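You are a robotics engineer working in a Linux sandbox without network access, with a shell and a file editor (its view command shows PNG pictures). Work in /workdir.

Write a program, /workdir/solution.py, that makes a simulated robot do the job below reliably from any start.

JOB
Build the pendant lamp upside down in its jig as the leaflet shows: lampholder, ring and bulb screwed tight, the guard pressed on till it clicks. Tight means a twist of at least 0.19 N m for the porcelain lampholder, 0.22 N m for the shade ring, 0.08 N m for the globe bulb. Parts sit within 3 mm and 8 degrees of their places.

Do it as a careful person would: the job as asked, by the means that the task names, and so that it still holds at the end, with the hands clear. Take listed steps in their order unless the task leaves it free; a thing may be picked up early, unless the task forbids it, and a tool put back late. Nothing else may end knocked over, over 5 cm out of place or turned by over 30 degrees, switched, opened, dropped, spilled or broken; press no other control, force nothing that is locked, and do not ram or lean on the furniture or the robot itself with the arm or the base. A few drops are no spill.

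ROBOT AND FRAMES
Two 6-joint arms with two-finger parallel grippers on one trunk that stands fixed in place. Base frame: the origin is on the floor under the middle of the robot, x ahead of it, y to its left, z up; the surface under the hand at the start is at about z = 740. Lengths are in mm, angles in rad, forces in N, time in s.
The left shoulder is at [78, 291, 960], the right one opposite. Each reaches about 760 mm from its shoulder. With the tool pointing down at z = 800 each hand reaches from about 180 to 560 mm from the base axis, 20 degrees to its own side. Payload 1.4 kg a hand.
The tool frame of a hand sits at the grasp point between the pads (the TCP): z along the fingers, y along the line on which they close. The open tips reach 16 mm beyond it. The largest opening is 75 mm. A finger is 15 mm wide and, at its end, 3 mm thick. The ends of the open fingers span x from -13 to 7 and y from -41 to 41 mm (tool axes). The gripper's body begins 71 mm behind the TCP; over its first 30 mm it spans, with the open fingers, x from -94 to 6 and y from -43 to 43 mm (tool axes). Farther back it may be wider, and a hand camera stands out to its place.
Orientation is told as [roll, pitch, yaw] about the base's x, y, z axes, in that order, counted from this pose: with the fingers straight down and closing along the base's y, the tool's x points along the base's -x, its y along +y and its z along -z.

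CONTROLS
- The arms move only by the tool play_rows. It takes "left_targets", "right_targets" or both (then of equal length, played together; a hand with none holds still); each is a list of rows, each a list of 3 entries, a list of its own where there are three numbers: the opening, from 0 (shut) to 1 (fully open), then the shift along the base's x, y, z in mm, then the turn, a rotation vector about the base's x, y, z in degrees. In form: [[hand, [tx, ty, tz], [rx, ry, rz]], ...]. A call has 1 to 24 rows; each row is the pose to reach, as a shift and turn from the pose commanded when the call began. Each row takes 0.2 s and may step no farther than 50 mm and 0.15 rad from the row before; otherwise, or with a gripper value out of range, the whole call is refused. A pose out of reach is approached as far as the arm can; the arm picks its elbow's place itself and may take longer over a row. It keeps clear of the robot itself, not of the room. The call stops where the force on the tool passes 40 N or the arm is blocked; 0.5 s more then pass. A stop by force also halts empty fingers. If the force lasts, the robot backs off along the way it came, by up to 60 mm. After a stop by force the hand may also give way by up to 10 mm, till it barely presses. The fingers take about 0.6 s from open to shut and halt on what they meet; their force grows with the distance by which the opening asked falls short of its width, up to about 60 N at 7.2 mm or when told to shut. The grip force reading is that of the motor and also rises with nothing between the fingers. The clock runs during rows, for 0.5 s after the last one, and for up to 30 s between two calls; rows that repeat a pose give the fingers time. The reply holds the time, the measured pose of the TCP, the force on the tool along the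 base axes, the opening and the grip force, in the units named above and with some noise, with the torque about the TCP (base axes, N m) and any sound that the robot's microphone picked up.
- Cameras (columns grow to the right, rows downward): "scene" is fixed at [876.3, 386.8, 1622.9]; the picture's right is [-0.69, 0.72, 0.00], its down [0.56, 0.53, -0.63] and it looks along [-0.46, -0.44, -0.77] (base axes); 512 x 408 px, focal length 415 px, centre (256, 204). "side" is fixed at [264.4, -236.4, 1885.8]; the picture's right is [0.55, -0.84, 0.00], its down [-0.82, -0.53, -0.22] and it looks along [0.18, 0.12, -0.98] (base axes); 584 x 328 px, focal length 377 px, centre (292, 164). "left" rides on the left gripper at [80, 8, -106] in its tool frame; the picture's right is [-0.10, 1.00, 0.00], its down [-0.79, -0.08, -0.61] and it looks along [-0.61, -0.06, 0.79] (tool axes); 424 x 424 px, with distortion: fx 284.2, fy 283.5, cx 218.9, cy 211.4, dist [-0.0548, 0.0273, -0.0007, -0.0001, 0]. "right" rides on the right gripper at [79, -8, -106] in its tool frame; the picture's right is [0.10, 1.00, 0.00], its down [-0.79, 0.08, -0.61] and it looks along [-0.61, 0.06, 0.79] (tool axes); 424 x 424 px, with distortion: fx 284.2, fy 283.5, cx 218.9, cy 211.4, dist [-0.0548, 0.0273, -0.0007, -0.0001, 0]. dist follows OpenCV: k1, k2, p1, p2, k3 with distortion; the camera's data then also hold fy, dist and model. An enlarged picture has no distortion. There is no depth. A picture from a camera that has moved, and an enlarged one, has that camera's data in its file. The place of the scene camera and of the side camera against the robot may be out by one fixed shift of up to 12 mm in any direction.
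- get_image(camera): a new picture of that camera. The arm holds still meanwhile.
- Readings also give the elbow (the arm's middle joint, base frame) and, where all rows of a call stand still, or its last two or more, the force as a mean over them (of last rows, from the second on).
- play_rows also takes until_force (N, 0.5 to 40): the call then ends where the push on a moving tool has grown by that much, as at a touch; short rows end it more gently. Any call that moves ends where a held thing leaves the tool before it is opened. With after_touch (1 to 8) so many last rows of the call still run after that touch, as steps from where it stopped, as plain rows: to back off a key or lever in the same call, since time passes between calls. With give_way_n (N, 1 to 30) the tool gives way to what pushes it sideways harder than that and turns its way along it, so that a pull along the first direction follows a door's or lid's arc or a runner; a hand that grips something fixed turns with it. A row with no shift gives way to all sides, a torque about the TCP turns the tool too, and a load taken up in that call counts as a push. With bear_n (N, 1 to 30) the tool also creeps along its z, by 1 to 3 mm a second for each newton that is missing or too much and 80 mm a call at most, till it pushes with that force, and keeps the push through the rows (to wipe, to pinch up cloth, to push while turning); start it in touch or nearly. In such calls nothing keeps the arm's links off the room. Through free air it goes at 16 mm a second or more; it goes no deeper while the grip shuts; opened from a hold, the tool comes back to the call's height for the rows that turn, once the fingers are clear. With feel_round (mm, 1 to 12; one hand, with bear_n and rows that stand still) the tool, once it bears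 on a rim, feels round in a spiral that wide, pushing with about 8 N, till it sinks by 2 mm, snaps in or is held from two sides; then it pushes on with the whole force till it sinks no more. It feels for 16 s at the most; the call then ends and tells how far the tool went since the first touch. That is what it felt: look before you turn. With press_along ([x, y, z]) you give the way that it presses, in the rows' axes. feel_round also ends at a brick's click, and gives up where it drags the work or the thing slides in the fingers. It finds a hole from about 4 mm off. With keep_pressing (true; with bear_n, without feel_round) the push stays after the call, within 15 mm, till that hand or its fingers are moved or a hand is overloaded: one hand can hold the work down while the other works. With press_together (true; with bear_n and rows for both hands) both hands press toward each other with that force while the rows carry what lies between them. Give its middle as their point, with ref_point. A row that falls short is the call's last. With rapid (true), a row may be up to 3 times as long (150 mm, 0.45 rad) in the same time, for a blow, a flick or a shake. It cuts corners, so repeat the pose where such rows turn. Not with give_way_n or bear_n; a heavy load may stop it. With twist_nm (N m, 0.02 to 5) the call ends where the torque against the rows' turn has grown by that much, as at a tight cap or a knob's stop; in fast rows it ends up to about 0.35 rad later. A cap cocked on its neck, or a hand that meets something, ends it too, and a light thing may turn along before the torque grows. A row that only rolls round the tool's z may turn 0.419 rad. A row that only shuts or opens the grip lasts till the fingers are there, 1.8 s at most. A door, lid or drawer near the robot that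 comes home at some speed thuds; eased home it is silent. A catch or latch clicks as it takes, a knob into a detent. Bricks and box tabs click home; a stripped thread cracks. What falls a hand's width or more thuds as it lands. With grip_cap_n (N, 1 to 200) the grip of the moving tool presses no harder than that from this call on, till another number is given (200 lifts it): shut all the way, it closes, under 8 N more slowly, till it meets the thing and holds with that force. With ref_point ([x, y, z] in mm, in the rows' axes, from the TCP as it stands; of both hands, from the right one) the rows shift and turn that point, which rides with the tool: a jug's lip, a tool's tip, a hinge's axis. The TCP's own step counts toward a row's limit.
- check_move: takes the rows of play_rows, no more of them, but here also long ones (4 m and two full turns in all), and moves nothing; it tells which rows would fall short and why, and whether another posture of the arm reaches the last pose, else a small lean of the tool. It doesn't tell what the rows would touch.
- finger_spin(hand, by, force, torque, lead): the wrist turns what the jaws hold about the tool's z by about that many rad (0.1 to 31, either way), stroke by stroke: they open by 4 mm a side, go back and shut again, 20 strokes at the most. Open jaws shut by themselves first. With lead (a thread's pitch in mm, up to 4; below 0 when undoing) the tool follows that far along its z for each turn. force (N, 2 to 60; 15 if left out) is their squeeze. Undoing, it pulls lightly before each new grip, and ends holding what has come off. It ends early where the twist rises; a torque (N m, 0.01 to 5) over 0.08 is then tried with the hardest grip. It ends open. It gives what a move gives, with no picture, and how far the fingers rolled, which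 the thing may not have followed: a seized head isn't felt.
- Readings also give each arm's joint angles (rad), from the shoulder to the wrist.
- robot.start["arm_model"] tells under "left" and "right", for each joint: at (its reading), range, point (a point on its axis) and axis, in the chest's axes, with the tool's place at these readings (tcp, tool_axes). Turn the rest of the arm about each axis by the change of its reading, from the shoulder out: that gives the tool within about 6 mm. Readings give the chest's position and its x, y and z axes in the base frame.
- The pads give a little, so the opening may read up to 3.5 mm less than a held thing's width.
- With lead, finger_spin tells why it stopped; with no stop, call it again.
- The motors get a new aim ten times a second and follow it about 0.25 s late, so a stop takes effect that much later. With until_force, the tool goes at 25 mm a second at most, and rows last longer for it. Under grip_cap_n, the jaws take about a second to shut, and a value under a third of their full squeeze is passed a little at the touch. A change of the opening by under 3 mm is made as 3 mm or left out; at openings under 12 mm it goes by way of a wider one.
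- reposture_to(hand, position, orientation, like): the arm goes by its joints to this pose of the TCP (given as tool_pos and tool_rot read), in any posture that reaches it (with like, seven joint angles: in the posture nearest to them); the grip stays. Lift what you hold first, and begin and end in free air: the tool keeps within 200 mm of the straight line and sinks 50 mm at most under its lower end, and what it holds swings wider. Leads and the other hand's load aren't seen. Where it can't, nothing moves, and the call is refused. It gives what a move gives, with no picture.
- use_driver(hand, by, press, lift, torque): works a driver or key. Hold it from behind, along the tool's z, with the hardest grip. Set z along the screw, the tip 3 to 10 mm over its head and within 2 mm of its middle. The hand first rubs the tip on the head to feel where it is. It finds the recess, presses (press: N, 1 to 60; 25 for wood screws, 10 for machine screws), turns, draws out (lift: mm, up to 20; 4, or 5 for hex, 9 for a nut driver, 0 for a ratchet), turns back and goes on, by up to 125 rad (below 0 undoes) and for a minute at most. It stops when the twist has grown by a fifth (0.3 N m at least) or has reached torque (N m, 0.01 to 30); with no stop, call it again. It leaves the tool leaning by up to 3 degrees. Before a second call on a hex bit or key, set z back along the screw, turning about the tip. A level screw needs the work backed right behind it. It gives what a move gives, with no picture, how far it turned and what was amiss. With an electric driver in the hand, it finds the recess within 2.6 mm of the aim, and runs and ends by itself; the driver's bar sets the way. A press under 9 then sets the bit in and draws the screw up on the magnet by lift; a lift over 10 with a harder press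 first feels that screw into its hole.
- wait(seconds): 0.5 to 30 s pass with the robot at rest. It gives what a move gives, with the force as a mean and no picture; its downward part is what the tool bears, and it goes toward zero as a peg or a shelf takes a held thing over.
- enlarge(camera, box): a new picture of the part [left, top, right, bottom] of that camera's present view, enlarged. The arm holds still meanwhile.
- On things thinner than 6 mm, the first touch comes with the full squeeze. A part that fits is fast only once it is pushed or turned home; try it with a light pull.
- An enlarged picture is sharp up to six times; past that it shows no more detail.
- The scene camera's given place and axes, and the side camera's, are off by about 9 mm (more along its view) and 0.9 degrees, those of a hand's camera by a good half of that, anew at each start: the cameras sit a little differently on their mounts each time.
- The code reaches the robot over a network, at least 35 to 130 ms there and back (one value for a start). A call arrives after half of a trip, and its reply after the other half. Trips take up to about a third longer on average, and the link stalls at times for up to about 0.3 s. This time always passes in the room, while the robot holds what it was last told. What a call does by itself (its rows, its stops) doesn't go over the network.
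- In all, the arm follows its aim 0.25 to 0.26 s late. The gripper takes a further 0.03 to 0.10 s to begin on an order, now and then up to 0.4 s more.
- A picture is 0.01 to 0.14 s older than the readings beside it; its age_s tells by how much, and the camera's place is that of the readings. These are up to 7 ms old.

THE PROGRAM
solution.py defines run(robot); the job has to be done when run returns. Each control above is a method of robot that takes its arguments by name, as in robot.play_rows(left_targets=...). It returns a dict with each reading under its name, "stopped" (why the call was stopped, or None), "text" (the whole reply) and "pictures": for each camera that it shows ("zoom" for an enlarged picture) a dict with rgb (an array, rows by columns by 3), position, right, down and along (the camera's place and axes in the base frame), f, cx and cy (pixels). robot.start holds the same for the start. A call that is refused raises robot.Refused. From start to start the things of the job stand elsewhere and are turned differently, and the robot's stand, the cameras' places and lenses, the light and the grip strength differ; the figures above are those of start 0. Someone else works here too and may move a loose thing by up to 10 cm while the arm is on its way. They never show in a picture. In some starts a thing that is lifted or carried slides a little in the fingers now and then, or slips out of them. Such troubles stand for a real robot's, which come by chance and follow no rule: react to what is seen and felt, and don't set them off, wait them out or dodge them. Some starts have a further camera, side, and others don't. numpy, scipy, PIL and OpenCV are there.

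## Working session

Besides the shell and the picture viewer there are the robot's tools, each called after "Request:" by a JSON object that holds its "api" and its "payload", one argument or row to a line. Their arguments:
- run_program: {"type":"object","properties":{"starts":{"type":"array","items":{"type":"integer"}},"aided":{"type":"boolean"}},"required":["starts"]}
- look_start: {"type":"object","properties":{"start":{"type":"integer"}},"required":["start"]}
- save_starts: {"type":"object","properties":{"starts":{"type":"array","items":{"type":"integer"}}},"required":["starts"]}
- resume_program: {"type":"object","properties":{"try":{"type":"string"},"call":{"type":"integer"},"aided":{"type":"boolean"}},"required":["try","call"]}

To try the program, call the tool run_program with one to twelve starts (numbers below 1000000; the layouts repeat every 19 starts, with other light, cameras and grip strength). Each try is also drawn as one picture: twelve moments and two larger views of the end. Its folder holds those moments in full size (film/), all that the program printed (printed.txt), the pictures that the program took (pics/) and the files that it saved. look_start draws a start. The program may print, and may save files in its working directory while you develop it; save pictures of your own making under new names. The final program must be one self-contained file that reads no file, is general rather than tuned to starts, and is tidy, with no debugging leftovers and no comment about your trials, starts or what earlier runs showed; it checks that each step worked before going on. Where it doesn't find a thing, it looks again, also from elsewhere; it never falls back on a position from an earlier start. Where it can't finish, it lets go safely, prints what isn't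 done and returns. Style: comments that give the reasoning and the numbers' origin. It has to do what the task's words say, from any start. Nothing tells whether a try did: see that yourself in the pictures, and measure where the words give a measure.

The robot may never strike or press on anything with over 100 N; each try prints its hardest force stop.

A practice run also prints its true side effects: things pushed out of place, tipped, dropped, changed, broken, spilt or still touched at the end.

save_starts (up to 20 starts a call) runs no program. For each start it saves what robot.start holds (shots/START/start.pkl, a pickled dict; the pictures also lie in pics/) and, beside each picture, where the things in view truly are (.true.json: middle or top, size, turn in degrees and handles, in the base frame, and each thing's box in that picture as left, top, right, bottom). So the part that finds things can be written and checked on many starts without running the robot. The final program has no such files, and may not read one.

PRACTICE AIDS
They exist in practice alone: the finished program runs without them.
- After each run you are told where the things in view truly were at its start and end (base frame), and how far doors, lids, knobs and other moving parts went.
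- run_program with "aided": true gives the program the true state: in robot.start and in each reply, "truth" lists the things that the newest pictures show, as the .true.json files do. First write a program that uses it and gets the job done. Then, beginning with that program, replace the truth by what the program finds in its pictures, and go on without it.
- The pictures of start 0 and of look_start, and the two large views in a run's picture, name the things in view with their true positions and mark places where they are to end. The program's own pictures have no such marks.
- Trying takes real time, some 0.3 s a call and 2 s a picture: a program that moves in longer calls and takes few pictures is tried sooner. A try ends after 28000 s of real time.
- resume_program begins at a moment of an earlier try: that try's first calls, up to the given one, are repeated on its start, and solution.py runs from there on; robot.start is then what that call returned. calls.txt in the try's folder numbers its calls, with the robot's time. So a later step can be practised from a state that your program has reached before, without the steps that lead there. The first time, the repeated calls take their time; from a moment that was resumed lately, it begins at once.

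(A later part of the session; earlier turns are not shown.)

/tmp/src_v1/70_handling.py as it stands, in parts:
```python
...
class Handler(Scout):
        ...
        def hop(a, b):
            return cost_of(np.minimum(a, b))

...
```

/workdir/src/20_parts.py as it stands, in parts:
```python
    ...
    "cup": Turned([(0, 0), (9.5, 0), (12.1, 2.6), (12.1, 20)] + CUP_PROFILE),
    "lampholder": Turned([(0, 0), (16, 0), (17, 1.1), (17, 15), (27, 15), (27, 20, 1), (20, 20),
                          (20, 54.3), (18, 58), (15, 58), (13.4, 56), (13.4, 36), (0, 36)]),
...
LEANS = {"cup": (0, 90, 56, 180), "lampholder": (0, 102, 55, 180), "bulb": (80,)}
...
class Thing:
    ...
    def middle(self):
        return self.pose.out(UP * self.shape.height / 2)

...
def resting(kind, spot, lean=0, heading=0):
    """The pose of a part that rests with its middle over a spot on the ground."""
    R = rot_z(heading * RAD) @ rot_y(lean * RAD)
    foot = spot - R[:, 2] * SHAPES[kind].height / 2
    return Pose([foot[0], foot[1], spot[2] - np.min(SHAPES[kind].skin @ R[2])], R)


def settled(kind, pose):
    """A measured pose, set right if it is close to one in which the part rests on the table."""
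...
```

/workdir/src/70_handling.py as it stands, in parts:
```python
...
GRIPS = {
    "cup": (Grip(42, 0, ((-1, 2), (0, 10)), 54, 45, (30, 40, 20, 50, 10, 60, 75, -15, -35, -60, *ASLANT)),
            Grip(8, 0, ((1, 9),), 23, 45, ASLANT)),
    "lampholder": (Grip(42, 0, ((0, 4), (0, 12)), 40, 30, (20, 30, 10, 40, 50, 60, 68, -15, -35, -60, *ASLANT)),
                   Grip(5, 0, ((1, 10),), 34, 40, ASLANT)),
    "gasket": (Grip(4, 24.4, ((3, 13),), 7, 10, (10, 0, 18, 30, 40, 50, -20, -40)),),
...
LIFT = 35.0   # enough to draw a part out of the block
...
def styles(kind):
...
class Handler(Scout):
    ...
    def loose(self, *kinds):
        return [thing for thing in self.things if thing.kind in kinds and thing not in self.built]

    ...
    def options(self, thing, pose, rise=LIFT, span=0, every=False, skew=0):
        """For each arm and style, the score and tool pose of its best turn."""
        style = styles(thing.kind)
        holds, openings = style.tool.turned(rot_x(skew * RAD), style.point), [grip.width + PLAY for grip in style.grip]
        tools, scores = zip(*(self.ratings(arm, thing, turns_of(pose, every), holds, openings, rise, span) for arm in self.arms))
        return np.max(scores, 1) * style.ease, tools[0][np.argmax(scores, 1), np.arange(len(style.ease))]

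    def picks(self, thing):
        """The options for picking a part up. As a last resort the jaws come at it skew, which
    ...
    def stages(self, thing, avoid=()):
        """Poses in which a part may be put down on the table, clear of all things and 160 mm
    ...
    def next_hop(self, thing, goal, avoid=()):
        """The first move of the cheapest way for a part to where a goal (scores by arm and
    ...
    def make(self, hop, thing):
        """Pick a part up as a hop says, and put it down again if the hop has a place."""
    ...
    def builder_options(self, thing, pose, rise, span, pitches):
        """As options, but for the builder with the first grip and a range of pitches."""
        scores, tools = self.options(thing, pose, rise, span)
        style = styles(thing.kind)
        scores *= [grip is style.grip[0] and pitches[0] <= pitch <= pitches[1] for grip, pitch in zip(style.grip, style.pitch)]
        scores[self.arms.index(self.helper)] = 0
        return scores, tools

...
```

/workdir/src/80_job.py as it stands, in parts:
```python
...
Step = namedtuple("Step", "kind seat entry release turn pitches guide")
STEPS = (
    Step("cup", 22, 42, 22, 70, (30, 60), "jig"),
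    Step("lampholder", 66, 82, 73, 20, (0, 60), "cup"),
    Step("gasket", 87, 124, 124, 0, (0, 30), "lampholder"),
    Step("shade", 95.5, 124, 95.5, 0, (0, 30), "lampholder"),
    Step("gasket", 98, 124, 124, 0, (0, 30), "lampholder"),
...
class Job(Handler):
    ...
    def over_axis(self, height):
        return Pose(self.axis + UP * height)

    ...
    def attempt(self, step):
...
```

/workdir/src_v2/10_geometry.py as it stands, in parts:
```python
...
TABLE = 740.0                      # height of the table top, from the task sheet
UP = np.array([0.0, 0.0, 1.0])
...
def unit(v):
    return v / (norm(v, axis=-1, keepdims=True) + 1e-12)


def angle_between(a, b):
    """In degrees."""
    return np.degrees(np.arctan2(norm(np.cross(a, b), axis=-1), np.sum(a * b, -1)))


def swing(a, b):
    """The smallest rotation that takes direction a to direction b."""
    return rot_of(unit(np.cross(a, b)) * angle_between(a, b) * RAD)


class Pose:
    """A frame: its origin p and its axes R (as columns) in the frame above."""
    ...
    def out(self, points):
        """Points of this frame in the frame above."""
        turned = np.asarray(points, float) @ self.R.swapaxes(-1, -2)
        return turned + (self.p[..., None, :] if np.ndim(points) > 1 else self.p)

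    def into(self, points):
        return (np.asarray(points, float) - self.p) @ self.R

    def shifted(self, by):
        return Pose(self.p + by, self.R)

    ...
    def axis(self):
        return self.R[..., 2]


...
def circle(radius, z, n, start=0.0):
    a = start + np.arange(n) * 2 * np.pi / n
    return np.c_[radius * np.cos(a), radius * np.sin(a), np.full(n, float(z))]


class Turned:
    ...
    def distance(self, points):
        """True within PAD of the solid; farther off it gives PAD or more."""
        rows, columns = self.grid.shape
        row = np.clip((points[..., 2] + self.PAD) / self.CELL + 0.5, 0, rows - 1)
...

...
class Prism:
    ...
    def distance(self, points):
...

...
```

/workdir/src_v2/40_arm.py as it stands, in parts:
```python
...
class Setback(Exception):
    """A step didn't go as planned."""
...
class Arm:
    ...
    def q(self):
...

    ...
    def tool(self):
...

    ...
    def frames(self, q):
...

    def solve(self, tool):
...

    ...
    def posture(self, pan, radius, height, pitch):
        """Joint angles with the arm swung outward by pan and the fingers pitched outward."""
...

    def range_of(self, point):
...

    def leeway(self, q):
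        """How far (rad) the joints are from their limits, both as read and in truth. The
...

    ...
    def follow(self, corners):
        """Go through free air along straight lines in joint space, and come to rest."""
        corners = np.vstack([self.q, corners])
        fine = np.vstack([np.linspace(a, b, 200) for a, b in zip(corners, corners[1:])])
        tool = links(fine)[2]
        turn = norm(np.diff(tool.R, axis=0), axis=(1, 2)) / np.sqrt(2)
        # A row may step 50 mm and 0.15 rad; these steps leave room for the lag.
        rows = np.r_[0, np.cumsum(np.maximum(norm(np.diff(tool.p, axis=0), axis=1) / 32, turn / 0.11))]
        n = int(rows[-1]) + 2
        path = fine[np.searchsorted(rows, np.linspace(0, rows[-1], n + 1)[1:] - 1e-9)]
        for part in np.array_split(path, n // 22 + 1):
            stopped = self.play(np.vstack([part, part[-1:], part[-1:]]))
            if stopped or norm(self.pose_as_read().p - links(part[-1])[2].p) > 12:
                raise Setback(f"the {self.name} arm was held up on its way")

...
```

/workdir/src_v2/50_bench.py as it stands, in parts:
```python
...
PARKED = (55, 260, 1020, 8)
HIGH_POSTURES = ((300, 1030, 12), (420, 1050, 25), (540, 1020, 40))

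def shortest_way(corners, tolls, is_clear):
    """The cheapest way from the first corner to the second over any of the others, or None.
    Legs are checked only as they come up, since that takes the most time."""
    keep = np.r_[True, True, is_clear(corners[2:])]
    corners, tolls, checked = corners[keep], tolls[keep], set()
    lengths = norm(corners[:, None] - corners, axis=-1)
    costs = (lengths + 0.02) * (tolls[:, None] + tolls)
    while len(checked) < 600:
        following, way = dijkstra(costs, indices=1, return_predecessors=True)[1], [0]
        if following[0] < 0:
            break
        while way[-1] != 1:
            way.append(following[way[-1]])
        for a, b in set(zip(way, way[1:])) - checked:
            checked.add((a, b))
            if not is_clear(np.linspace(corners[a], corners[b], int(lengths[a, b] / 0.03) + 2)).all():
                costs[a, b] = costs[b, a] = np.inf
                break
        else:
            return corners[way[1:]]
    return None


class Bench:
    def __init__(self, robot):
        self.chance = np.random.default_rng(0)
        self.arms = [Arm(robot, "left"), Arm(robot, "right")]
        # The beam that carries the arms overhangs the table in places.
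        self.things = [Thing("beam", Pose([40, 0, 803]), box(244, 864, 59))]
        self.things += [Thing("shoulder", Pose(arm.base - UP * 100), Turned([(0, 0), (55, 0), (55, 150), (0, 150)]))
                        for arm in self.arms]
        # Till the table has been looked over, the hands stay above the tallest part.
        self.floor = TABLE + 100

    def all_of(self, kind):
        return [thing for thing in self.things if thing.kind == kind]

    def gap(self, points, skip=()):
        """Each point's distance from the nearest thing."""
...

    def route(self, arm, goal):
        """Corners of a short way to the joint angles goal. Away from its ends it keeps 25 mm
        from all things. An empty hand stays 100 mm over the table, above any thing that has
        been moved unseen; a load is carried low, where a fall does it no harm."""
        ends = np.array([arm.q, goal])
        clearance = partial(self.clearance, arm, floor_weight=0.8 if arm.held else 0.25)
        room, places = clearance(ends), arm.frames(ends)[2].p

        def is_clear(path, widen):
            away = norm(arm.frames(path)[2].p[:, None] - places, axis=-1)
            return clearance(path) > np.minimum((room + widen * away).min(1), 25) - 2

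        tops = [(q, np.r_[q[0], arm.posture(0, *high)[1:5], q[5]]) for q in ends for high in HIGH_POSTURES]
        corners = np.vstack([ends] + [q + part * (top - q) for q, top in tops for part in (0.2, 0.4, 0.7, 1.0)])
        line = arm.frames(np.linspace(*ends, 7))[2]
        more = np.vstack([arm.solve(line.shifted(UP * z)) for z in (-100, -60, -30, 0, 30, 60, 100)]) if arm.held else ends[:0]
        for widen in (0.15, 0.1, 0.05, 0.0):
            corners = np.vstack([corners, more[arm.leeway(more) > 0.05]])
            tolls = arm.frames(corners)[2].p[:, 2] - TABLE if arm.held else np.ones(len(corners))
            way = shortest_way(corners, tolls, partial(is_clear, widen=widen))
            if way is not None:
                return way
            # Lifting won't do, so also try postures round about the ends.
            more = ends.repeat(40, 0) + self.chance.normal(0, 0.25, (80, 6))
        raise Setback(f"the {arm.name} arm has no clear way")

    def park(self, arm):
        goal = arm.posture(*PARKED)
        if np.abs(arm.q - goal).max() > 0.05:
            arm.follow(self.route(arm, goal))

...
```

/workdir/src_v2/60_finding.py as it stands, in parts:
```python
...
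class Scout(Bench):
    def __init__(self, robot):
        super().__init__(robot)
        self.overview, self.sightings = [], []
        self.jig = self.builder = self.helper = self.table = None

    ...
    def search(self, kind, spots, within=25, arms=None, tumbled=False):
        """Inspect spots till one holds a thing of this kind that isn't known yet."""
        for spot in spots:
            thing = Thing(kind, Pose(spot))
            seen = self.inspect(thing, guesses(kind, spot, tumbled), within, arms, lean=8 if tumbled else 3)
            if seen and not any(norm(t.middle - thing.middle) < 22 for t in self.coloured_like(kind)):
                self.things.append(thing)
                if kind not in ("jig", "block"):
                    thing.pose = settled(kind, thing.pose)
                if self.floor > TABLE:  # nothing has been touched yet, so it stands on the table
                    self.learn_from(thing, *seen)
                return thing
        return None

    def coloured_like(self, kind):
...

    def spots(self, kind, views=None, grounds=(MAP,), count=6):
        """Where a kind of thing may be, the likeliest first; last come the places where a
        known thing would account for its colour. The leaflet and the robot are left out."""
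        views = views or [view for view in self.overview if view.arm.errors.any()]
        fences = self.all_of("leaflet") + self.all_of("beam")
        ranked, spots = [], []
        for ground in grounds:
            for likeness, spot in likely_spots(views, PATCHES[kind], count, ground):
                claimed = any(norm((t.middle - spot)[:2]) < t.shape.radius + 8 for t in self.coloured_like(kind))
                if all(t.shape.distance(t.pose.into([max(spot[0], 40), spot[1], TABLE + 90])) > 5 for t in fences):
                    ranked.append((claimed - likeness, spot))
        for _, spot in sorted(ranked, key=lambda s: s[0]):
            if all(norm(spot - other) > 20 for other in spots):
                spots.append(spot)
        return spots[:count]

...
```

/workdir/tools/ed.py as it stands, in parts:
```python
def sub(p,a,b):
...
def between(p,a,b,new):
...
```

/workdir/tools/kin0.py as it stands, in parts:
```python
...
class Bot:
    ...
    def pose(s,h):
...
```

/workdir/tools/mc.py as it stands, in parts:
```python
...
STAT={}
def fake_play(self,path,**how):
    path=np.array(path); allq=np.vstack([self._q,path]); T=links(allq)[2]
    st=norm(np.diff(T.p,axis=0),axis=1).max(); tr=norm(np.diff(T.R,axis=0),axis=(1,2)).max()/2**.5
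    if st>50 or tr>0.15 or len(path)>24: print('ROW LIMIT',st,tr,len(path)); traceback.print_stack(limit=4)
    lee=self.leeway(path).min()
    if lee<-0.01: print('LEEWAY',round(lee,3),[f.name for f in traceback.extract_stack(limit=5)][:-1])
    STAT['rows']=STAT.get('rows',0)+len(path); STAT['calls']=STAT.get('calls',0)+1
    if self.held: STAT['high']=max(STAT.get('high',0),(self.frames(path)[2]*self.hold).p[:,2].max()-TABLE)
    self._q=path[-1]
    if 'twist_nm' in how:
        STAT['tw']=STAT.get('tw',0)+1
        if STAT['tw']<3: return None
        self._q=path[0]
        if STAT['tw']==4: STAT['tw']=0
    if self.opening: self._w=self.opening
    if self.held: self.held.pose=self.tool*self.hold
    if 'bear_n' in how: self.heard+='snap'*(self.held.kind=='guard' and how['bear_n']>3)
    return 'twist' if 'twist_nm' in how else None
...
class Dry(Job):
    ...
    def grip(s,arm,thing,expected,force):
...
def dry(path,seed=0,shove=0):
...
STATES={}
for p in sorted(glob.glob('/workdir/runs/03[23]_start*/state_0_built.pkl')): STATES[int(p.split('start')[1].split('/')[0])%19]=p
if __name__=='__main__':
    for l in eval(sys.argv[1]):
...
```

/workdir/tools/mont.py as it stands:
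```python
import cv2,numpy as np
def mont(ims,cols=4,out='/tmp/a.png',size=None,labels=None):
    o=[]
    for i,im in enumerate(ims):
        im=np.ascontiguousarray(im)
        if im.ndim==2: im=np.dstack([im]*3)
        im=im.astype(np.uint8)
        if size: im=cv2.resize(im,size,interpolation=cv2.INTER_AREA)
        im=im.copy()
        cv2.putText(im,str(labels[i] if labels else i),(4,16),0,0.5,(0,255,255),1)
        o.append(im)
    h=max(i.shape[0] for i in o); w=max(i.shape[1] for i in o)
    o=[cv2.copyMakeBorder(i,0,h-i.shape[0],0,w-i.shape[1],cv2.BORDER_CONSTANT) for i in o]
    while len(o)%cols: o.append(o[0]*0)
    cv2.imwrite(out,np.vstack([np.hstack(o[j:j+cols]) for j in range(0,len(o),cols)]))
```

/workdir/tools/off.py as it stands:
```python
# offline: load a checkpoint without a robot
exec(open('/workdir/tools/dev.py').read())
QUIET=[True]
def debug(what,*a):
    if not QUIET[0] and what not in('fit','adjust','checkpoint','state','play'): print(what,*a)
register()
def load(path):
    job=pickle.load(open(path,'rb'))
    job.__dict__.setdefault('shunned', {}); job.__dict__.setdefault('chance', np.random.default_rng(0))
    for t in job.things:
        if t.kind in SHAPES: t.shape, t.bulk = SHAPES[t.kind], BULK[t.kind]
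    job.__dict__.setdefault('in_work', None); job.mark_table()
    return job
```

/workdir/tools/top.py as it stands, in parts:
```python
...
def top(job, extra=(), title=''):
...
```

```bash
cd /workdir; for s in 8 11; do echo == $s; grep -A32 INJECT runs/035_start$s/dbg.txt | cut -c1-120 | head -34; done
```

```text
== 8
INJECT cup [-10.3 110.9 139.2]
   ! right stopped: None | heard: thud F [-2.  -0.4 -0.7] M [0. 0. 0.] w 0.0
SETBACK the cup was let fall
fit#33 left cup 0 0
fit#34 left cup 0 0
fit#35 left cup 0 0
fit#36 left cup 0 0
fit#37 right cup 0 0
fit#38 right cup 0 0
fit#39 left cup 0.43 158 [188.4 147.  771. ] [  0.5  55.3 -15.1]
fit#40 left cup 0.61 107 [157.4 156.  756.2] [51.6 -0.7 24.8]
SETBACK the cup isn't to be seen
fit#41 right cup 0.44 93 [ 553.7 -120.   800.3] [ 34.  -13.9 -43.9]
fit#42 right cup 0 0
fit#43 right cup 0 0
fit#44 right cup 0 0
fit#45 left cup 0 0
fit#46 left cup 0 0
fit#47 left cup 0 0
fit#48 left cup 0 0
fit#49 left cup 0.37 176 [212.5 183.9 742.7] [-55.5   0.8  14.3]
fit#50 left cup 0.82 110 [157.5 174.9 758.1] [52.3 -1.4 23.4]
hop cup right 0 30 pick 0.11 cost 2.18 None
fit#51 right cup 0.19 286 [152.4 168.3 756.8] [52.5 -3.7 22.8]
SETBACK the cup isn't where it was
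fit#52 right cup 0 0
fit#53 right cup 0.35 105 [ 544.4 -121.2  784.2] [ 49.9 -18.5 -21.2]
fit#54 right cup 0 0
fit#55 right cup 0 0
fit#56 right cup 0 0
fit#57 right cup 0 0
fit#58 left cup 0.27 142 [441.5 389.3 814.9] [ 36.7   6.3 -43.6]
fit#59 left cup 0 0
== 11
INJECT cup [-93.4  47.3 102. ]
   ! right stopped: None | heard: thud, thud F [ 0.4 -0.5 -0.3] M [ 0. -0. -0.] w 64.6
SETBACK the cup was let fall
fit#33 left cup 0 0
fit#34 left cup 0 0
fit#35 right cup 0 0
fit#36 right cup 0 0
fit#37 right cup 0 0
fit#38 right cup 0 0
fit#39 right cup 0.36 170 [ 187.8 -149.2  773.4] [  4.1 -55.  -15.4]
fit#40 right cup 0.55 188 [ 221.6 -189.1  806.7] [-15.1  16.9 -52.6]
fit#41 left cup 0.4 252 [170.4 186.5 745.9] [26.  37.2 35. ]
fit#42 left cup 0.91 89 [182.5 165.  754.7] [40.6  0.1 40.4]
hop cup right 0 30 pick 0.11 cost 2.17 None
fit#43 right cup 0.2 288 [190.6 157.6 751.9] [38.6  0.5 42.3]
SETBACK the cup isn't where it was
fit#44 right cup 0.5 86 [ 554.1 -107.8  796.6] [ 21.5  30.8 -43.3]
fit#45 right cup 0 0
fit#46 right cup 0 0
fit#47 right cup 0 0
SETBACK the cup isn't to be seen
fit#48 left cup 0 0
fit#49 left cup 0 0
fit#50 left cup 0 0
fit#51 left cup 0 0
fit#52 left cup 0.17 146 [545.6  -4.  752.3] [ -7.7 -22.   52.3]
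fit#53 left cup 0 0
fit#54 right cup 0 0
fit#55 right cup 0 0
fit#56 right cup 0.39 201 [ 143.  -184.5  755.8] [56.4 -3.6  9.3]
fit#57 right cup 0.63 108 [ 142.  -160.3  768.1] [49.8  0.4 28.3]
fit#58 left cup 0.42 136 [177.5 170.9 780.6] [  3.2  54.9 -16. ]
fit#59 left cup 0.44 211 [204.  171.6 740.6] [18.   1.8 54.4]
```

View /workdir/runs/035_start8/film.png

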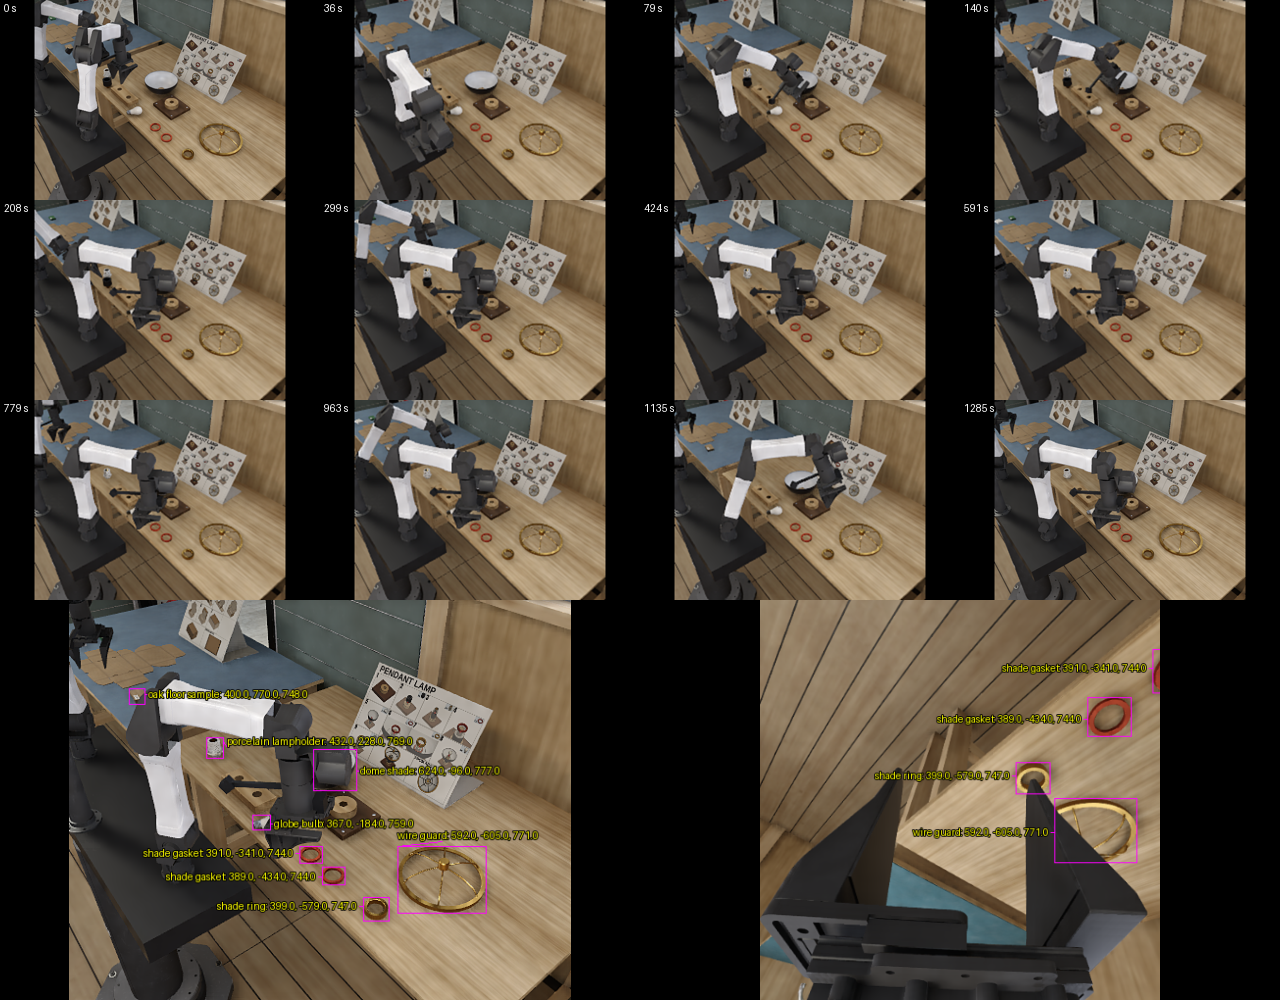

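```bash
cd /workdir && python3 - <<'EOF'
import glob,pickle,numpy as np,re
np.set_printoptions(precision=0,suppress=True,linewidth=200)
for d in sorted(glob.glob('runs/03[1234]_*')):
    try: L=pickle.load(open(d+'/log.pkl','rb'))
    except Exception as e: continue
    last=None; n=0; carries=0
    for i,(name,kw,r) in enumerate(L):
        if name!='play_rows': continue
        arm='left' if 'left_targets' in kw else 'right'
        if kw[arm+'_targets'][0][0]==0 and 'grip_cap_n' in kw: last=(i,r['t'],np.array(r[arm+'_tool_pos']),kw['grip_cap_n'],r[arm+'_width']); n=0
        n+=1
        if r['stopped'] and 'left the tool' in r['stopped']:
            p=np.array(r[arm+'_tool_pos']); print(d[5:],'grip',last[3],'w',last[4],'call',n-1,'dt',round(r['t']-last[1],1),'moved',p-last[2],r['stopped'][8:20],'of',len(kw[arm+'_targets']),'w now',r[arm+'_width'])
    del L
EOF
```

```text
032_start0 grip 10 w 5.6 call 2 dt 4.6 moved [ 48.  20. 148.] in row 6 (ri of 12 w now 0.0
032_start4 grip 30 w 39.1 call 1 dt 1.9 moved [ 1. -2. 32.] in row 6 (ri of 7 w now 26.2
032_start4 grip 15 w 45.1 call 2 dt 14.8 moved [  2. 110. 204.] in row 7 (ri of 18 w now 27.8
032_start7 grip 10 w 6.2 call 1 dt 1.6 moved [ 0. -0. 17.] in row 3 (ri of 7 w now 0.0
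033_start14 grip 10 w 7.2 call 1 dt 1.7 moved [-1. -2. 33.] in row 7 (ri of 7 w now 0.0
034_start0 grip 60 w 24.8 call 1 dt 2.1 moved [-0. -0. 33.] in row 6 (ri of 7 w now 0.0
034_start2 grip 45 w 53.6 call 1 dt 3.2 moved [ 1.  0. 37.] in row 7 (ri of 7 w now 0.0
034_start2 grip 10 w 5.4 call 1 dt 2.0 moved [ 1.  0. 33.] in row 6 (ri of 7 w now 0.0
034_start2 grip 30 w 54.7 call 2 dt 6.9 moved [155. -16.  75.] in row 6 (ri of 22 w now 11.2
```

```bash
cd /workdir && grep -A14 'INJECT lamp' runs/035_start9/dbg.txt | cut -c1-130; cat > /tmp/c1.py <<'EOF'
exec(open('/workdir/tools/mc.py').read().split("if __name__")[0]); exec(open('/workdir/tools/top.py').read())
job=load('runs/035_start9/state_1_built.pkl'); t=job.loose('lampholder')[0]
l=[l for l in open('runs/035_start9/dbg.txt') if l.startswith('fit') and 'lampholder' in l][-1]
import re; v=[float(x) for x in re.findall(r'-?\d+\.?\d*',l[l.index('['):])]; t.pose=settled('lampholder',Pose(v[:3],swing(UP,unit(np.array(v[3:6])))))
print(t.pose.p,t.pose.axis); s,tools=job.picks(t); st=styles('lampholder')
for a in (0,1): print([(GRIPS['lampholder'].index(st.grip[i]),int(st.pitch[i]),round(float(s[a,i]),2)) for i in np.nonzero(s[a])[0]])
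sk=t.pose.out(t.shape.skin)
for o in job.things:
    if o is not t and o.bulk.distance(o.pose.into(sk)).min()<59: print(o.kind,o.bulk.distance(o.pose.into(sk)).min())
cv2.imwrite('/tmp/a.png',np.hstack([top(job)[100:400,250:650],cv2.resize(cv2.imread('runs/035_start9/fit%03d.jpg'%int(l.split()[0][4:])),(300,300))]))
EOF
python3 /tmp/c1.py
```

```text
INJECT lampholder [ 32.7  80.5 144.9]
   ! right stopped: None | heard: thud F [ 1.9 -0.2 -2. ] M [-0.   0.1 -0. ] w 50.8
SETBACK the lampholder was let fall
fit#53 right lampholder 0.84 200 [470.2 -90.5 768.4] [ 33.9 -44.9 -10.7]
SETBACK no hand can take the lampholder where it has to go
fit#54 right lampholder 0.87 218 [469.3 -91.7 770.3] [ 34.7 -43.8 -12.8]
SETBACK no hand can take the lampholder where it has to go
fit#55 right lampholder 0.84 189 [470.5 -90.5 768. ] [ 34.  -44.9 -10.6]
SETBACK no hand can take the lampholder where it has to go
fit#56 right lampholder 0.86 188 [471.1 -91.6 768.1] [ 33.8 -45.  -10.7]
SETBACK no hand can take the lampholder where it has to go
fit#57 right lampholder 0.86 217 [469.6 -91.6 770.1] [ 34.5 -44.  -12.5]
SETBACK no hand can take the lampholder where it has to go
left dq [-0.6  0.7 -0.6 -3.2 -0.2 -1. ] B [-8.1  1.5  1.4] [ 0.2 -0.3] cam [ -1.8   0.9 -10.5] [-0.  -0.2 -0. ]
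right dq [-0.8  0.5  0.4  1.6  0.1  0.9] B [ 8.1 -1.5 -0.2] [ 0.1 -0.3] cam [-4.8  5.4 -4.3] [-0.1 -0.1  0.4]
[469.56 -91.55 770.85] [ 0.6  -0.77 -0.21]
[]
[(0, 90, 0.01), (0, 90, 0.15), (0, 115, 0.05), (0, -90, 0.0)]
jig 50.958067074844145
block 13.678633271257475
shade 3.1622776601683795
```

View /tmp/a.png

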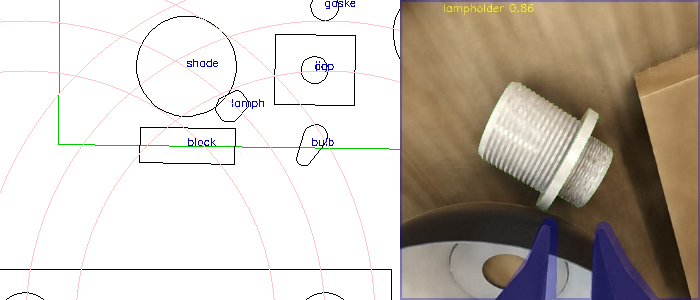

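```bash
cd /workdir && cat >> /tmp/c1.py <<'EOF'
step=STEPS[1]; place=job.over_axis(step.release+2)
goal=job.builder_options(t,place,step.entry-step.release+LIFT,step.turn,step.pitches)[0]
def show(s): print([[(GRIPS['lampholder'].index(st.grip[i]),int(st.pitch[i]),round(float(s[a,i]),2)) for i in np.nonzero(s[a])[0]] for a in (0,1)])
show(goal)
poses=job.stages(t); sc=np.array([job.options(t,p)[0] for p in poses]); ly=np.array([p.axis[2]<.5 for p in poses])
print(len(poses),ly.sum()); show(sc[ly].max(0)); show(sc[~ly].max(0))
print(job.next_hop(t,goal))
EOF
python3 /tmp/c1.py | tail -6 | cut -c1-1500
```

```text
shade 3.1622776601683795
[[], [(0, 20, 1.0), (0, 30, 0.96), (0, 40, 0.88), (0, 50, 0.85), (0, 60, 0.82), (0, 20, 0.8), (0, 30, 0.77), (0, 40, 0.71), (0, 50, 0.68), (0, 60, 0.65)]]
200 145
[[(0, -60, 0.69), (0, 90, 0.44), (0, 115, 0.48), (0, 135, 0.61), (0, -90, 0.31), (0, -115, 0.05), (0, -60, 0.55), (0, 90, 0.35), (0, 115, 0.34), (0, 135, 0.44), (0, -90, 0.47), (0, -115, 0.13), (0, -135, 0.05), (1, 115, 0.04), (1, 135, 0.27), (1, -90, 0.31), (1, -115, 0.15)], [(0, 68, 0.78), (0, -60, 0.69), (0, 90, 0.66), (0, 115, 0.64), (0, 135, 0.61), (0, -90, 0.31), (0, -115, 0.07), (0, -135, 0.12), (0, 68, 0.63), (0, -60, 0.55), (0, 90, 0.53), (0, 115, 0.51), (0, 135, 0.44), (0, -90, 0.47), (0, -115, 0.19), (0, -135, 0.09), (1, 115, 0.04), (1, 135, 0.27), (1, -90, 0.31), (1, -115, 0.22), (1, -135, 0.18)]]
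[[(0, 20, 1.0), (0, 30, 0.96), (0, 10, 0.92), (0, 40, 0.88), (0, 50, 0.85), (0, 60, 0.82), (0, -15, 0.68), (0, -35, 0.72), (0, 20, 0.8), (0, 30, 0.77), (0, 10, 0.74), (0, 40, 0.71), (0, 50, 0.68), (0, 60, 0.65), (0, -15, 0.5), (0, -35, 0.58)], [(0, 20, 1.0), (0, 30, 0.96), (0, 10, 0.92), (0, 40, 0.88), (0, 50, 0.85), (0, 60, 0.82), (0, -15, 0.75), (0, -35, 0.72), (0, 20, 0.8), (0, 30, 0.77), (0, 10, 0.74), (0, 40, 0.71), (0, 50, 0.68), (0, 60, 0.65), (0, -15, 0.6), (0, -35, 0.58)]]
None
```

```bash
cd /workdir && python3 - <<'EOF'
exec(open('/workdir/tools/ed.py').read())
sub('src/80_job.py','''Step("lampholder", 66, 82, 73, 20, (0, 60), "cup")''','''Step("lampholder", 66, 82, 73, 20, (0, 75), "cup")''')
sub('src/70_handling.py','''(20, 30, 10, 40, 50, 60, 68, -15''','''(20, 30, 10, 40, 50, 60, 68, 75, -15''')
sub('src/60_finding.py','''            if seen and not any(norm(t.middle - thing.middle) < 22 for t in self.coloured_like(kind)):
''','''            if seen and self.is_fenced_off(thing.middle) and kind == "cup":
                continue
            if seen and not any(norm(t.middle - thing.middle) < 22 for t in self.coloured_like(kind)):
''') if 0 else None
p='src/60_finding.py'
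sub(p,'''        fences = self.all_of("leaflet") + self.all_of("beam")
        ranked, spots = [], []
''','''        # The beam is as black as the cup, and from above it hides the ground somewhat beyond it.
        fences = [(t, 5) for t in self.all_of("leaflet")] + [(t, 50 if kind == "cup" else 5) for t in self.all_of("beam")]
        ranked, spots = [], []
''')
sub(p,'''if all(t.shape.distance(t.pose.into([max(spot[0], 40), spot[1], TABLE + 90])) > 5 for t in fences):''','''if all(t.shape.distance(t.pose.into([max(spot[0], 40), spot[1], TABLE + 90])) > gap for t, gap in fences):''')
EOF
cat > tools/mc3.py <<'EOF'
# toppled / displaced parts: mc3.py layouts steps n
exec(open('/workdir/tools/mc.py').read().split("if __name__")[0]); exec(open('/workdir/tools/top.py').read())
import io,contextlib
def case(l,k,seed,verbose=False):
    job=load(STATES[l]); job.__class__=Dry; job.rng=rng=np.random.default_rng([l,k,seed]); job.chance=np.random.default_rng(seed); job.truth=None; job.shove=[]
    for a in job.arms: a._w=75.; a._q=a.posture(*PARKED)
    for s in STEPS[:k]:
        t=min(job.loose(s.kind),key=lambda t:norm(t.middle-job.axis)); t.pose=job.over_axis(s.seat); job.built.append(t)
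    if k>3:  # as make_room would have left it
        for t in job.loose(*GRIPS):
            if norm((t.middle-job.axis)[:2])<150: t.pose=job.stages(t,[job.axis])[0]
    step=STEPS[k]; t=min(job.loose(step.kind),key=lambda t:norm(t.middle-job.axis))
    for _ in range(500):
        spot=t.middle+(job.axis-t.middle)*rng.choice([0,0,rng.uniform()])+rng.normal(0,45,3); spot[2]=TABLE
        pose=resting(t.kind,spot,rng.choice([x for x in LEANS.get(t.kind,(0,)) if x!=180]),rng.uniform(0,360))
        if job.gap(pose.out(t.bulk.skin),[t]).min()>0 and job.table.distance(spot+UP*20)<30: break
    t.pose=pose; hops=[]; im=top(job,[t.middle],f'{l} {k} {seed}')
    def mk(s,hop,thing): hops.append(thing.kind[:2]+hop.arm.name[0].upper()+str(styles(thing.kind).pitch[hop.style])); return Job.make(s,hop,thing)
    Dry.make=mk; buf=io.StringIO(); res='ok'; t0=time.time(); info=(t.middle.round()[:2],int(angle_between(pose.axis,UP)),int(min(a.range_of(t.middle) for a in job.arms)))
    if verbose: return job,t,step
    with contextlib.redirect_stdout(buf):
        try: job.attempt(step)
        except Setback as e: res='FAIL '+str(e); cv2.imwrite(f'/tmp/mc_{l}_{k}_{seed}.png',im)
        except Exception: res='EXC '+traceback.format_exc()[-900:]
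    print(l,k,seed,step.kind,res,f'{time.time()-t0:.0f}s',*info,' '.join(hops),*set(buf.getvalue().split('\n')),flush=True)
if __name__=='__main__':
    for seed in eval(sys.argv[3]):
        for l in eval(sys.argv[1]):
            for k in eval(sys.argv[2]): case(l,k,seed)
EOF
cat > tools/mc3.sh <<'EOF'
#!/bin/bash
cd /workdir; export OMP_NUM_THREADS=1 OPENBLAS_NUM_THREADS=1; rm -f /tmp/mc_*.png
timeout 560 python3 tools/mc3.py "range(0,19,2)" "$1" "$2" > /tmp/mc0.txt 2>&1 &
timeout 560 python3 tools/mc3.py "range(1,19,2)" "$1" "$2" > /tmp/mc1.txt 2>&1; wait
cat /tmp/mc0.txt /tmp/mc1.txt | awk '{print $4,$5}' | sort | uniq -c; cat /tmp/mc0.txt /tmp/mc1.txt | grep -v ' ok ' | cut -c1-200 | head -${3:-25}
EOF
chmod +x tools/mc3.sh; tools/mc3.sh "[0,1]" "range(3)"
```

```text
     57 cup ok
     57 lampholder ok
```

```bash
cd /workdir && cat /tmp/mc0.txt /tmp/mc1.txt | awk 'NF>13' | cut -c1-150 | head -12; tools/mc3.sh "[2,3,4,5,6,7]" "range(2)"
```

```text
13 0 0 cup ok 11s [ 435. -244.] 90 379 cuR90 cuR60 cuR30 
      2 bulb FAIL
     36 bulb ok
      5 gasket FAIL
     71 gasket ok
     38 guard ok
     38 ring ok
     38 shade ok
2 4 0 gasket FAIL no hand can take the gasket where it has to go 0s [ 170. -429.] 0 169  
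4 4 1 gasket FAIL no hand can take the gasket where it has to go 0s [ 665. -190.] 0 614  
10 6 1 bulb FAIL no hand can take the bulb where it has to go 0s [ 689. -136.] 80 650  
9 2 0 gasket FAIL no hand can take the gasket where it has to go 0s [ 744. -257.] 0 685  
13 4 0 gasket FAIL no hand can take the gasket where it has to go 1s [ 224. -276.] 0 166  
7 6 1 bulb FAIL no hand can take the bulb where it has to go 0s [ 556. -389.] 80 504  
15 4 1 gasket FAIL no hand can take the gasket where it has to go 0s [ 707. -269.] 0 647  
```

```bash
cd /workdir && python3 -c "
import cv2,glob,numpy as np
I=[cv2.imread(f) for f in sorted(glob.glob('/tmp/mc_*.png'))]
J=[]
for im in I:
    c=im[20:480,300:800].copy(); c[:20,:120]=im[:20,:120]; J.append(c)
J+=[J[0]*0]*(-len(J)%4); cv2.imwrite('/tmp/a.png',np.vstack([np.hstack(J[i:i+4]) for i in range(0,len(J),4)]))"
```

```text
(no output)
```

View /tmp/a.png

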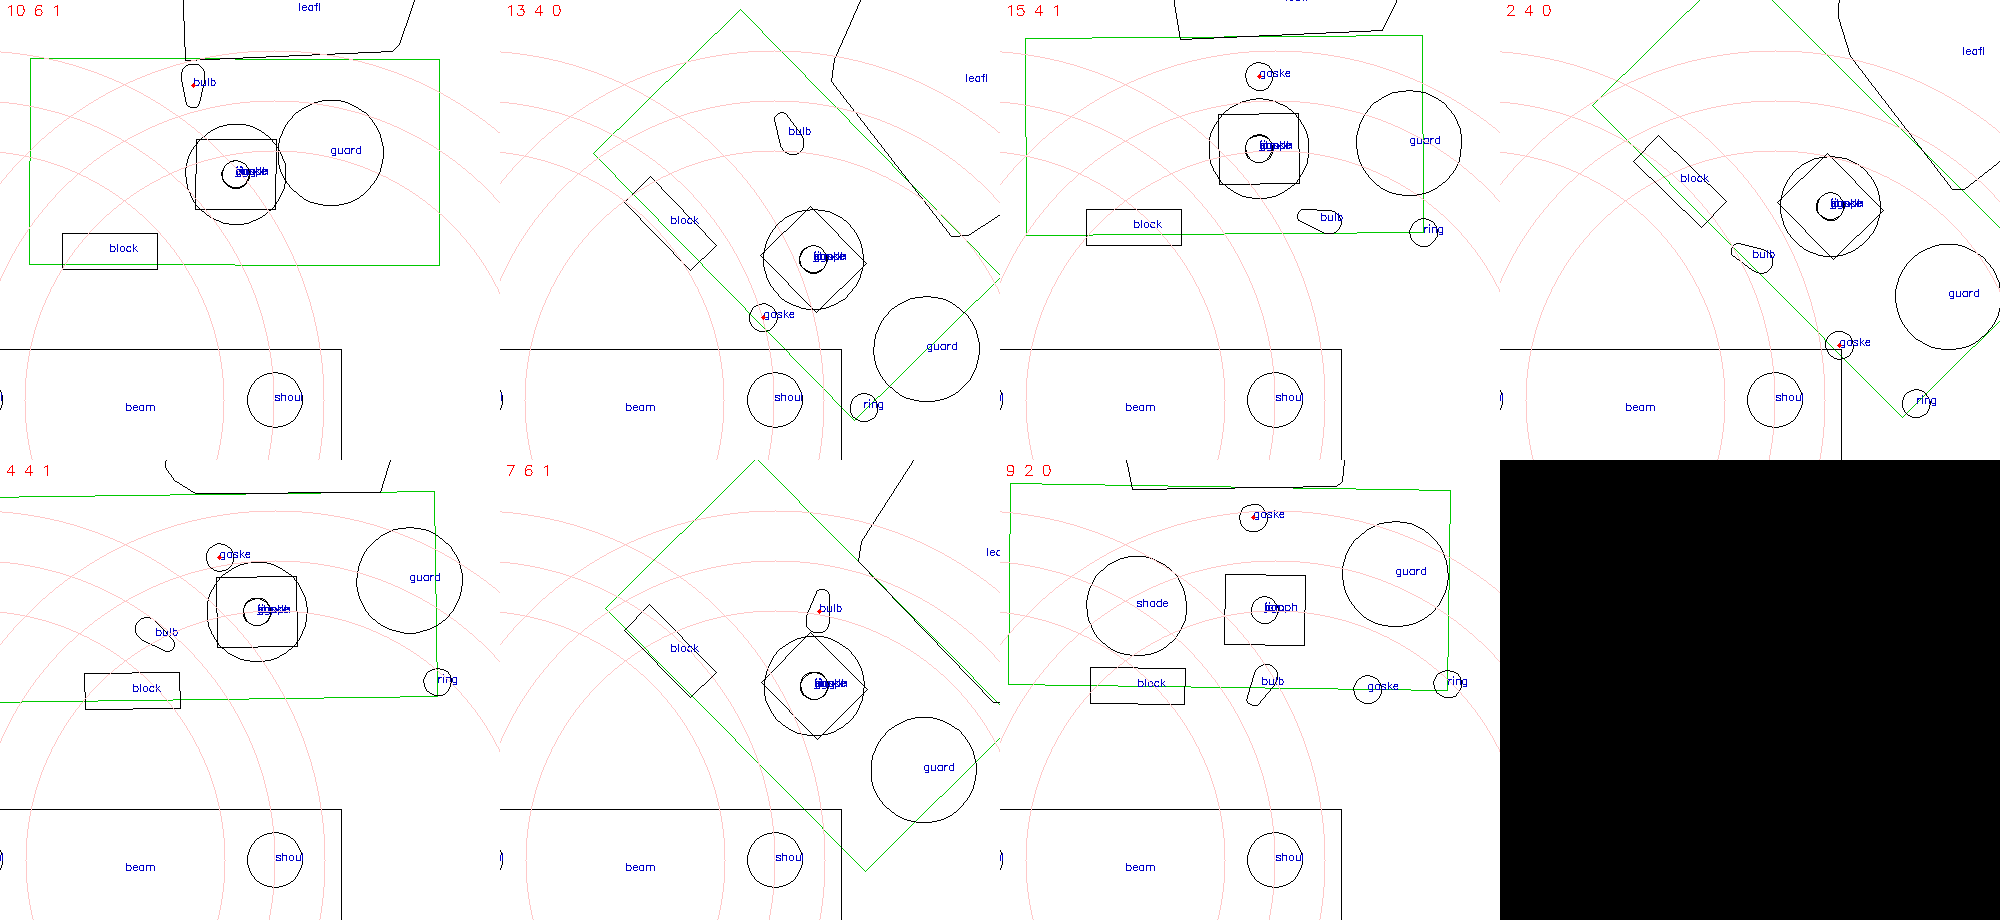

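```bash
cd /workdir && python3 - <<'EOF'
exec(open('/workdir/tools/ed.py').read())
p='src/50_bench.py'
between(p,"def shortest_way(","class Bench:",'''def shortest_way(corners, tolls, is_clear, longest=np.inf):
    """The cheapest way from the first corner to the second over any of the others, in legs up
    to some length, or None. Legs are checked only as they come up, since that is slow."""
    keep = np.r_[True, True, is_clear(corners[2:])]
    corners, tolls, checked = corners[keep], tolls[keep], set()
    lengths = norm(corners[:, None] - corners, axis=-1)
    costs = np.where(lengths < longest, (lengths + 0.02) * (tolls[:, None] + tolls), np.inf)
    while len(checked) < 600:
        following, way = dijkstra(costs, indices=1, return_predecessors=True)[1], [0]
        if following[0] < 0:
            break
        while way[-1] != 1:
            way.append(following[way[-1]])
        for a, b in set(zip(way, way[1:])) - checked:
            checked.add((a, b))
            if not is_clear(np.linspace(corners[a], corners[b], int(lengths[a, b] / 0.03) + 2)).all():
                costs[a, b] = costs[b, a] = np.inf
                break
        else:
            return corners[way[1:]]
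    return None


''')
sub(p,'''        self.floor = TABLE + 100
''','''        self.floor = TABLE + 100
        self.table = None  # its outline, as far as that is known
''')
between(p,"    def route(self, arm, goal):","    def park(",'''    def low_corners(self, arm, ends):
        """Postures for carrying a load, on and beside the direct way, and a toll for each. A
        load that slips tumbles the farther the higher it was, and is lost beside the table."""
        line = arm.frames(np.linspace(*ends, int(norm(ends[1] - ends[0]) / 0.25) + 3))[2]
        bottom = (line * arm.hold).out(arm.held.bulk.skin)[..., 2].min(-1, keepdims=True)
        side = unit(np.cross(UP, line.p[-1] - line.p[0]))
        corners = np.vstack([arm.solve(line.shifted(UP * (TABLE + height - bottom) + side * offset))
                             for height in (35, 60, 95, 135, 180, 230) for offset in (0, -60, 60, -120, 120)])
        corners = np.vstack([ends, corners[arm.leeway(corners) > 0.05]])
        load = (arm.frames(corners)[2] * arm.hold).out(arm.held.bulk.skin)
        beyond = np.maximum(self.table.distance(load.mean(-2)), 0)
        return corners, (load[..., 2].min(-1) - TABLE + 30 + 3 * beyond) ** 2

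    def route(self, arm, goal):
        """Corners of a short way to the joint angles goal. Away from its ends it keeps 25 mm
        from all things. An empty hand stays 100 mm over the table, above any thing that has
        been moved unseen; a load is carried low if it can be."""
        ends = np.array([arm.q, goal])
        clearance = partial(self.clearance, arm, floor_weight=0.8 if arm.held else 0.25)
        room, places = clearance(ends), arm.frames(ends)[2].p

        def is_clear(path, widen=0.15):
            away = norm(arm.frames(path)[2].p[:, None] - places, axis=-1)
            return clearance(path) > np.minimum((room + widen * away).min(1), 25) - 2

        if arm.held:
            way = shortest_way(*self.low_corners(arm, ends), is_clear, longest=0.55)
            if way is not None:
                return way
            debug("no low way")
        tops = [(q, np.r_[q[0], arm.posture(0, *high)[1:5], q[5]]) for q in ends for high in HIGH_POSTURES]
        corners = np.vstack([ends] + [q + part * (top - q) for q, top in tops for part in (0.2, 0.4, 0.7, 1.0)])
        for widen in (0.15, 0.1, 0.05, 0.0):
            way = shortest_way(corners, np.ones(len(corners)), partial(is_clear, widen=widen))
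            if way is not None:
                return way
            # Lifting won't do, so also try postures round about the ends.
            more = ends.repeat(40, 0) + self.chance.normal(0, 0.25, (80, 6))
            corners = np.vstack([corners, more[arm.leeway(more) > 0.05]])
        raise Setback(f"the {arm.name} arm has no clear way")

''')
sub('src/60_finding.py',"self.jig = self.builder = self.helper = self.table = None","self.jig = self.builder = self.helper = None")
p='src/40_arm.py'
sub(p,'''        # A row may step 50 mm and 0.15 rad; these steps leave room for the lag.
        rows = np.r_[0, np.cumsum(np.maximum(norm(np.diff(tool.p, axis=0), axis=1) / 32, turn / 0.11))]
''','''        # A row may step 50 mm and 0.15 rad; these steps leave room for the lag. A load goes
        # more gently, so that it doesn't swing in the fingers, or fly far if it slips.
        step = 18 if self.held else 32
        rows = np.r_[0, np.cumsum(np.maximum(norm(np.diff(tool.p, axis=0), axis=1) / step, turn / 0.11))]
''')
# metrics
sub('tools/mc.py',"    if self.held: STAT['high']=max(STAT.get('high',0),(self.frames(path)[2]*self.hold).p[:,2].max()-TABLE)\n",
"""    if self.held and sys._getframe(1).f_code.co_name=='follow':
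        h=(self.frames(path)[2]*self.hold).out(self.held.bulk.skin)[...,2].min(-1)-TABLE
        STAT['low']=STAT.get('low',0)+(h<65).sum(); STAT['mid']=STAT.get('mid',0)+((h>=65)&(h<110)).sum(); STAT['high']=STAT.get('high',0)+(h>=110).sum()
        PATHS.append((self.held.kind,(self.frames(path)[2]*self.hold).out(UP*self.held.shape.height/2),h))
""")
sub('tools/mc.py',"STAT={}","STAT={}; PATHS=[]")
EOF
cat > /tmp/r1.py <<'EOF'
exec(open('/workdir/tools/mc.py').read().split("if __name__")[0]); exec(open('/workdir/tools/top.py').read())
_d=debug
def debug(w,*a):
    if w=='no low way': print('NOLOW')
ims=[]
for l in eval(sys.argv[1]):
    im=top(load(STATES[l]),title=str(l)); PATHS.clear(); dry(STATES[l])
    for k,P,h in PATHS:
        for p,z in zip(P,h): cv2.circle(im,(int((850-p[1])*.5),int((900-p[0])*.5)),2,(0,160,0) if z<65 else (0,170,255) if z<110 else (0,0,255),-1)
    ims.append(im[:450,230:830])
cv2.imwrite('/tmp/a.png',np.vstack([np.hstack(ims[i:i+3]) for i in (0,3)]))
EOF
timeout 550 python3 /tmp/r1.py "[0,2,8,9,13,16]" | cut -c1-220
```

```text
032_start0 | 0 | ok | 10s | cuR laR gaR shL shR gaR riR buR buR guR | {'rows': 1997, 'calls': 250, 'low': 118, 'mid': 46, 'high': 138, 'tw': 0}
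032_start2 | 0 | ok | 14s | cuR cuR laR gaR buR shR gaR riR buR buR guR | {'rows': 1970, 'calls': 256, 'low': 155, 'mid': 52, 'high': 119, 'tw': 0}
033_start8 | 0 | ok | 7s | cuR laR gaR shR gaR riR buR buR guR | {'rows': 1782, 'calls': 228, 'low': 119, 'mid': 45, 'high': 121, 'tw': 0}
033_start9 | 0 | ok | 8s | cuR laR gaR gaR shR gaR riR buR buR guR | {'rows': 1831, 'calls': 239, 'low': 82, 'mid': 52, 'high': 142, 'tw': 0}
033_start13 | 0 | ok | 8s | cuR laR gaR buR shR gaR riR riR buR guR | {'rows': 1837, 'calls': 242, 'low': 132, 'mid': 37, 'high': 118, 'tw': 0}
033_start16 | 0 | ok | 11s | cuR laL laR gaR shR shR gaR riR buR guR | {'rows': 1850, 'calls': 243, 'low': 68, 'mid': 40, 'high': 126, 'tw': 0} | NOLOW
```

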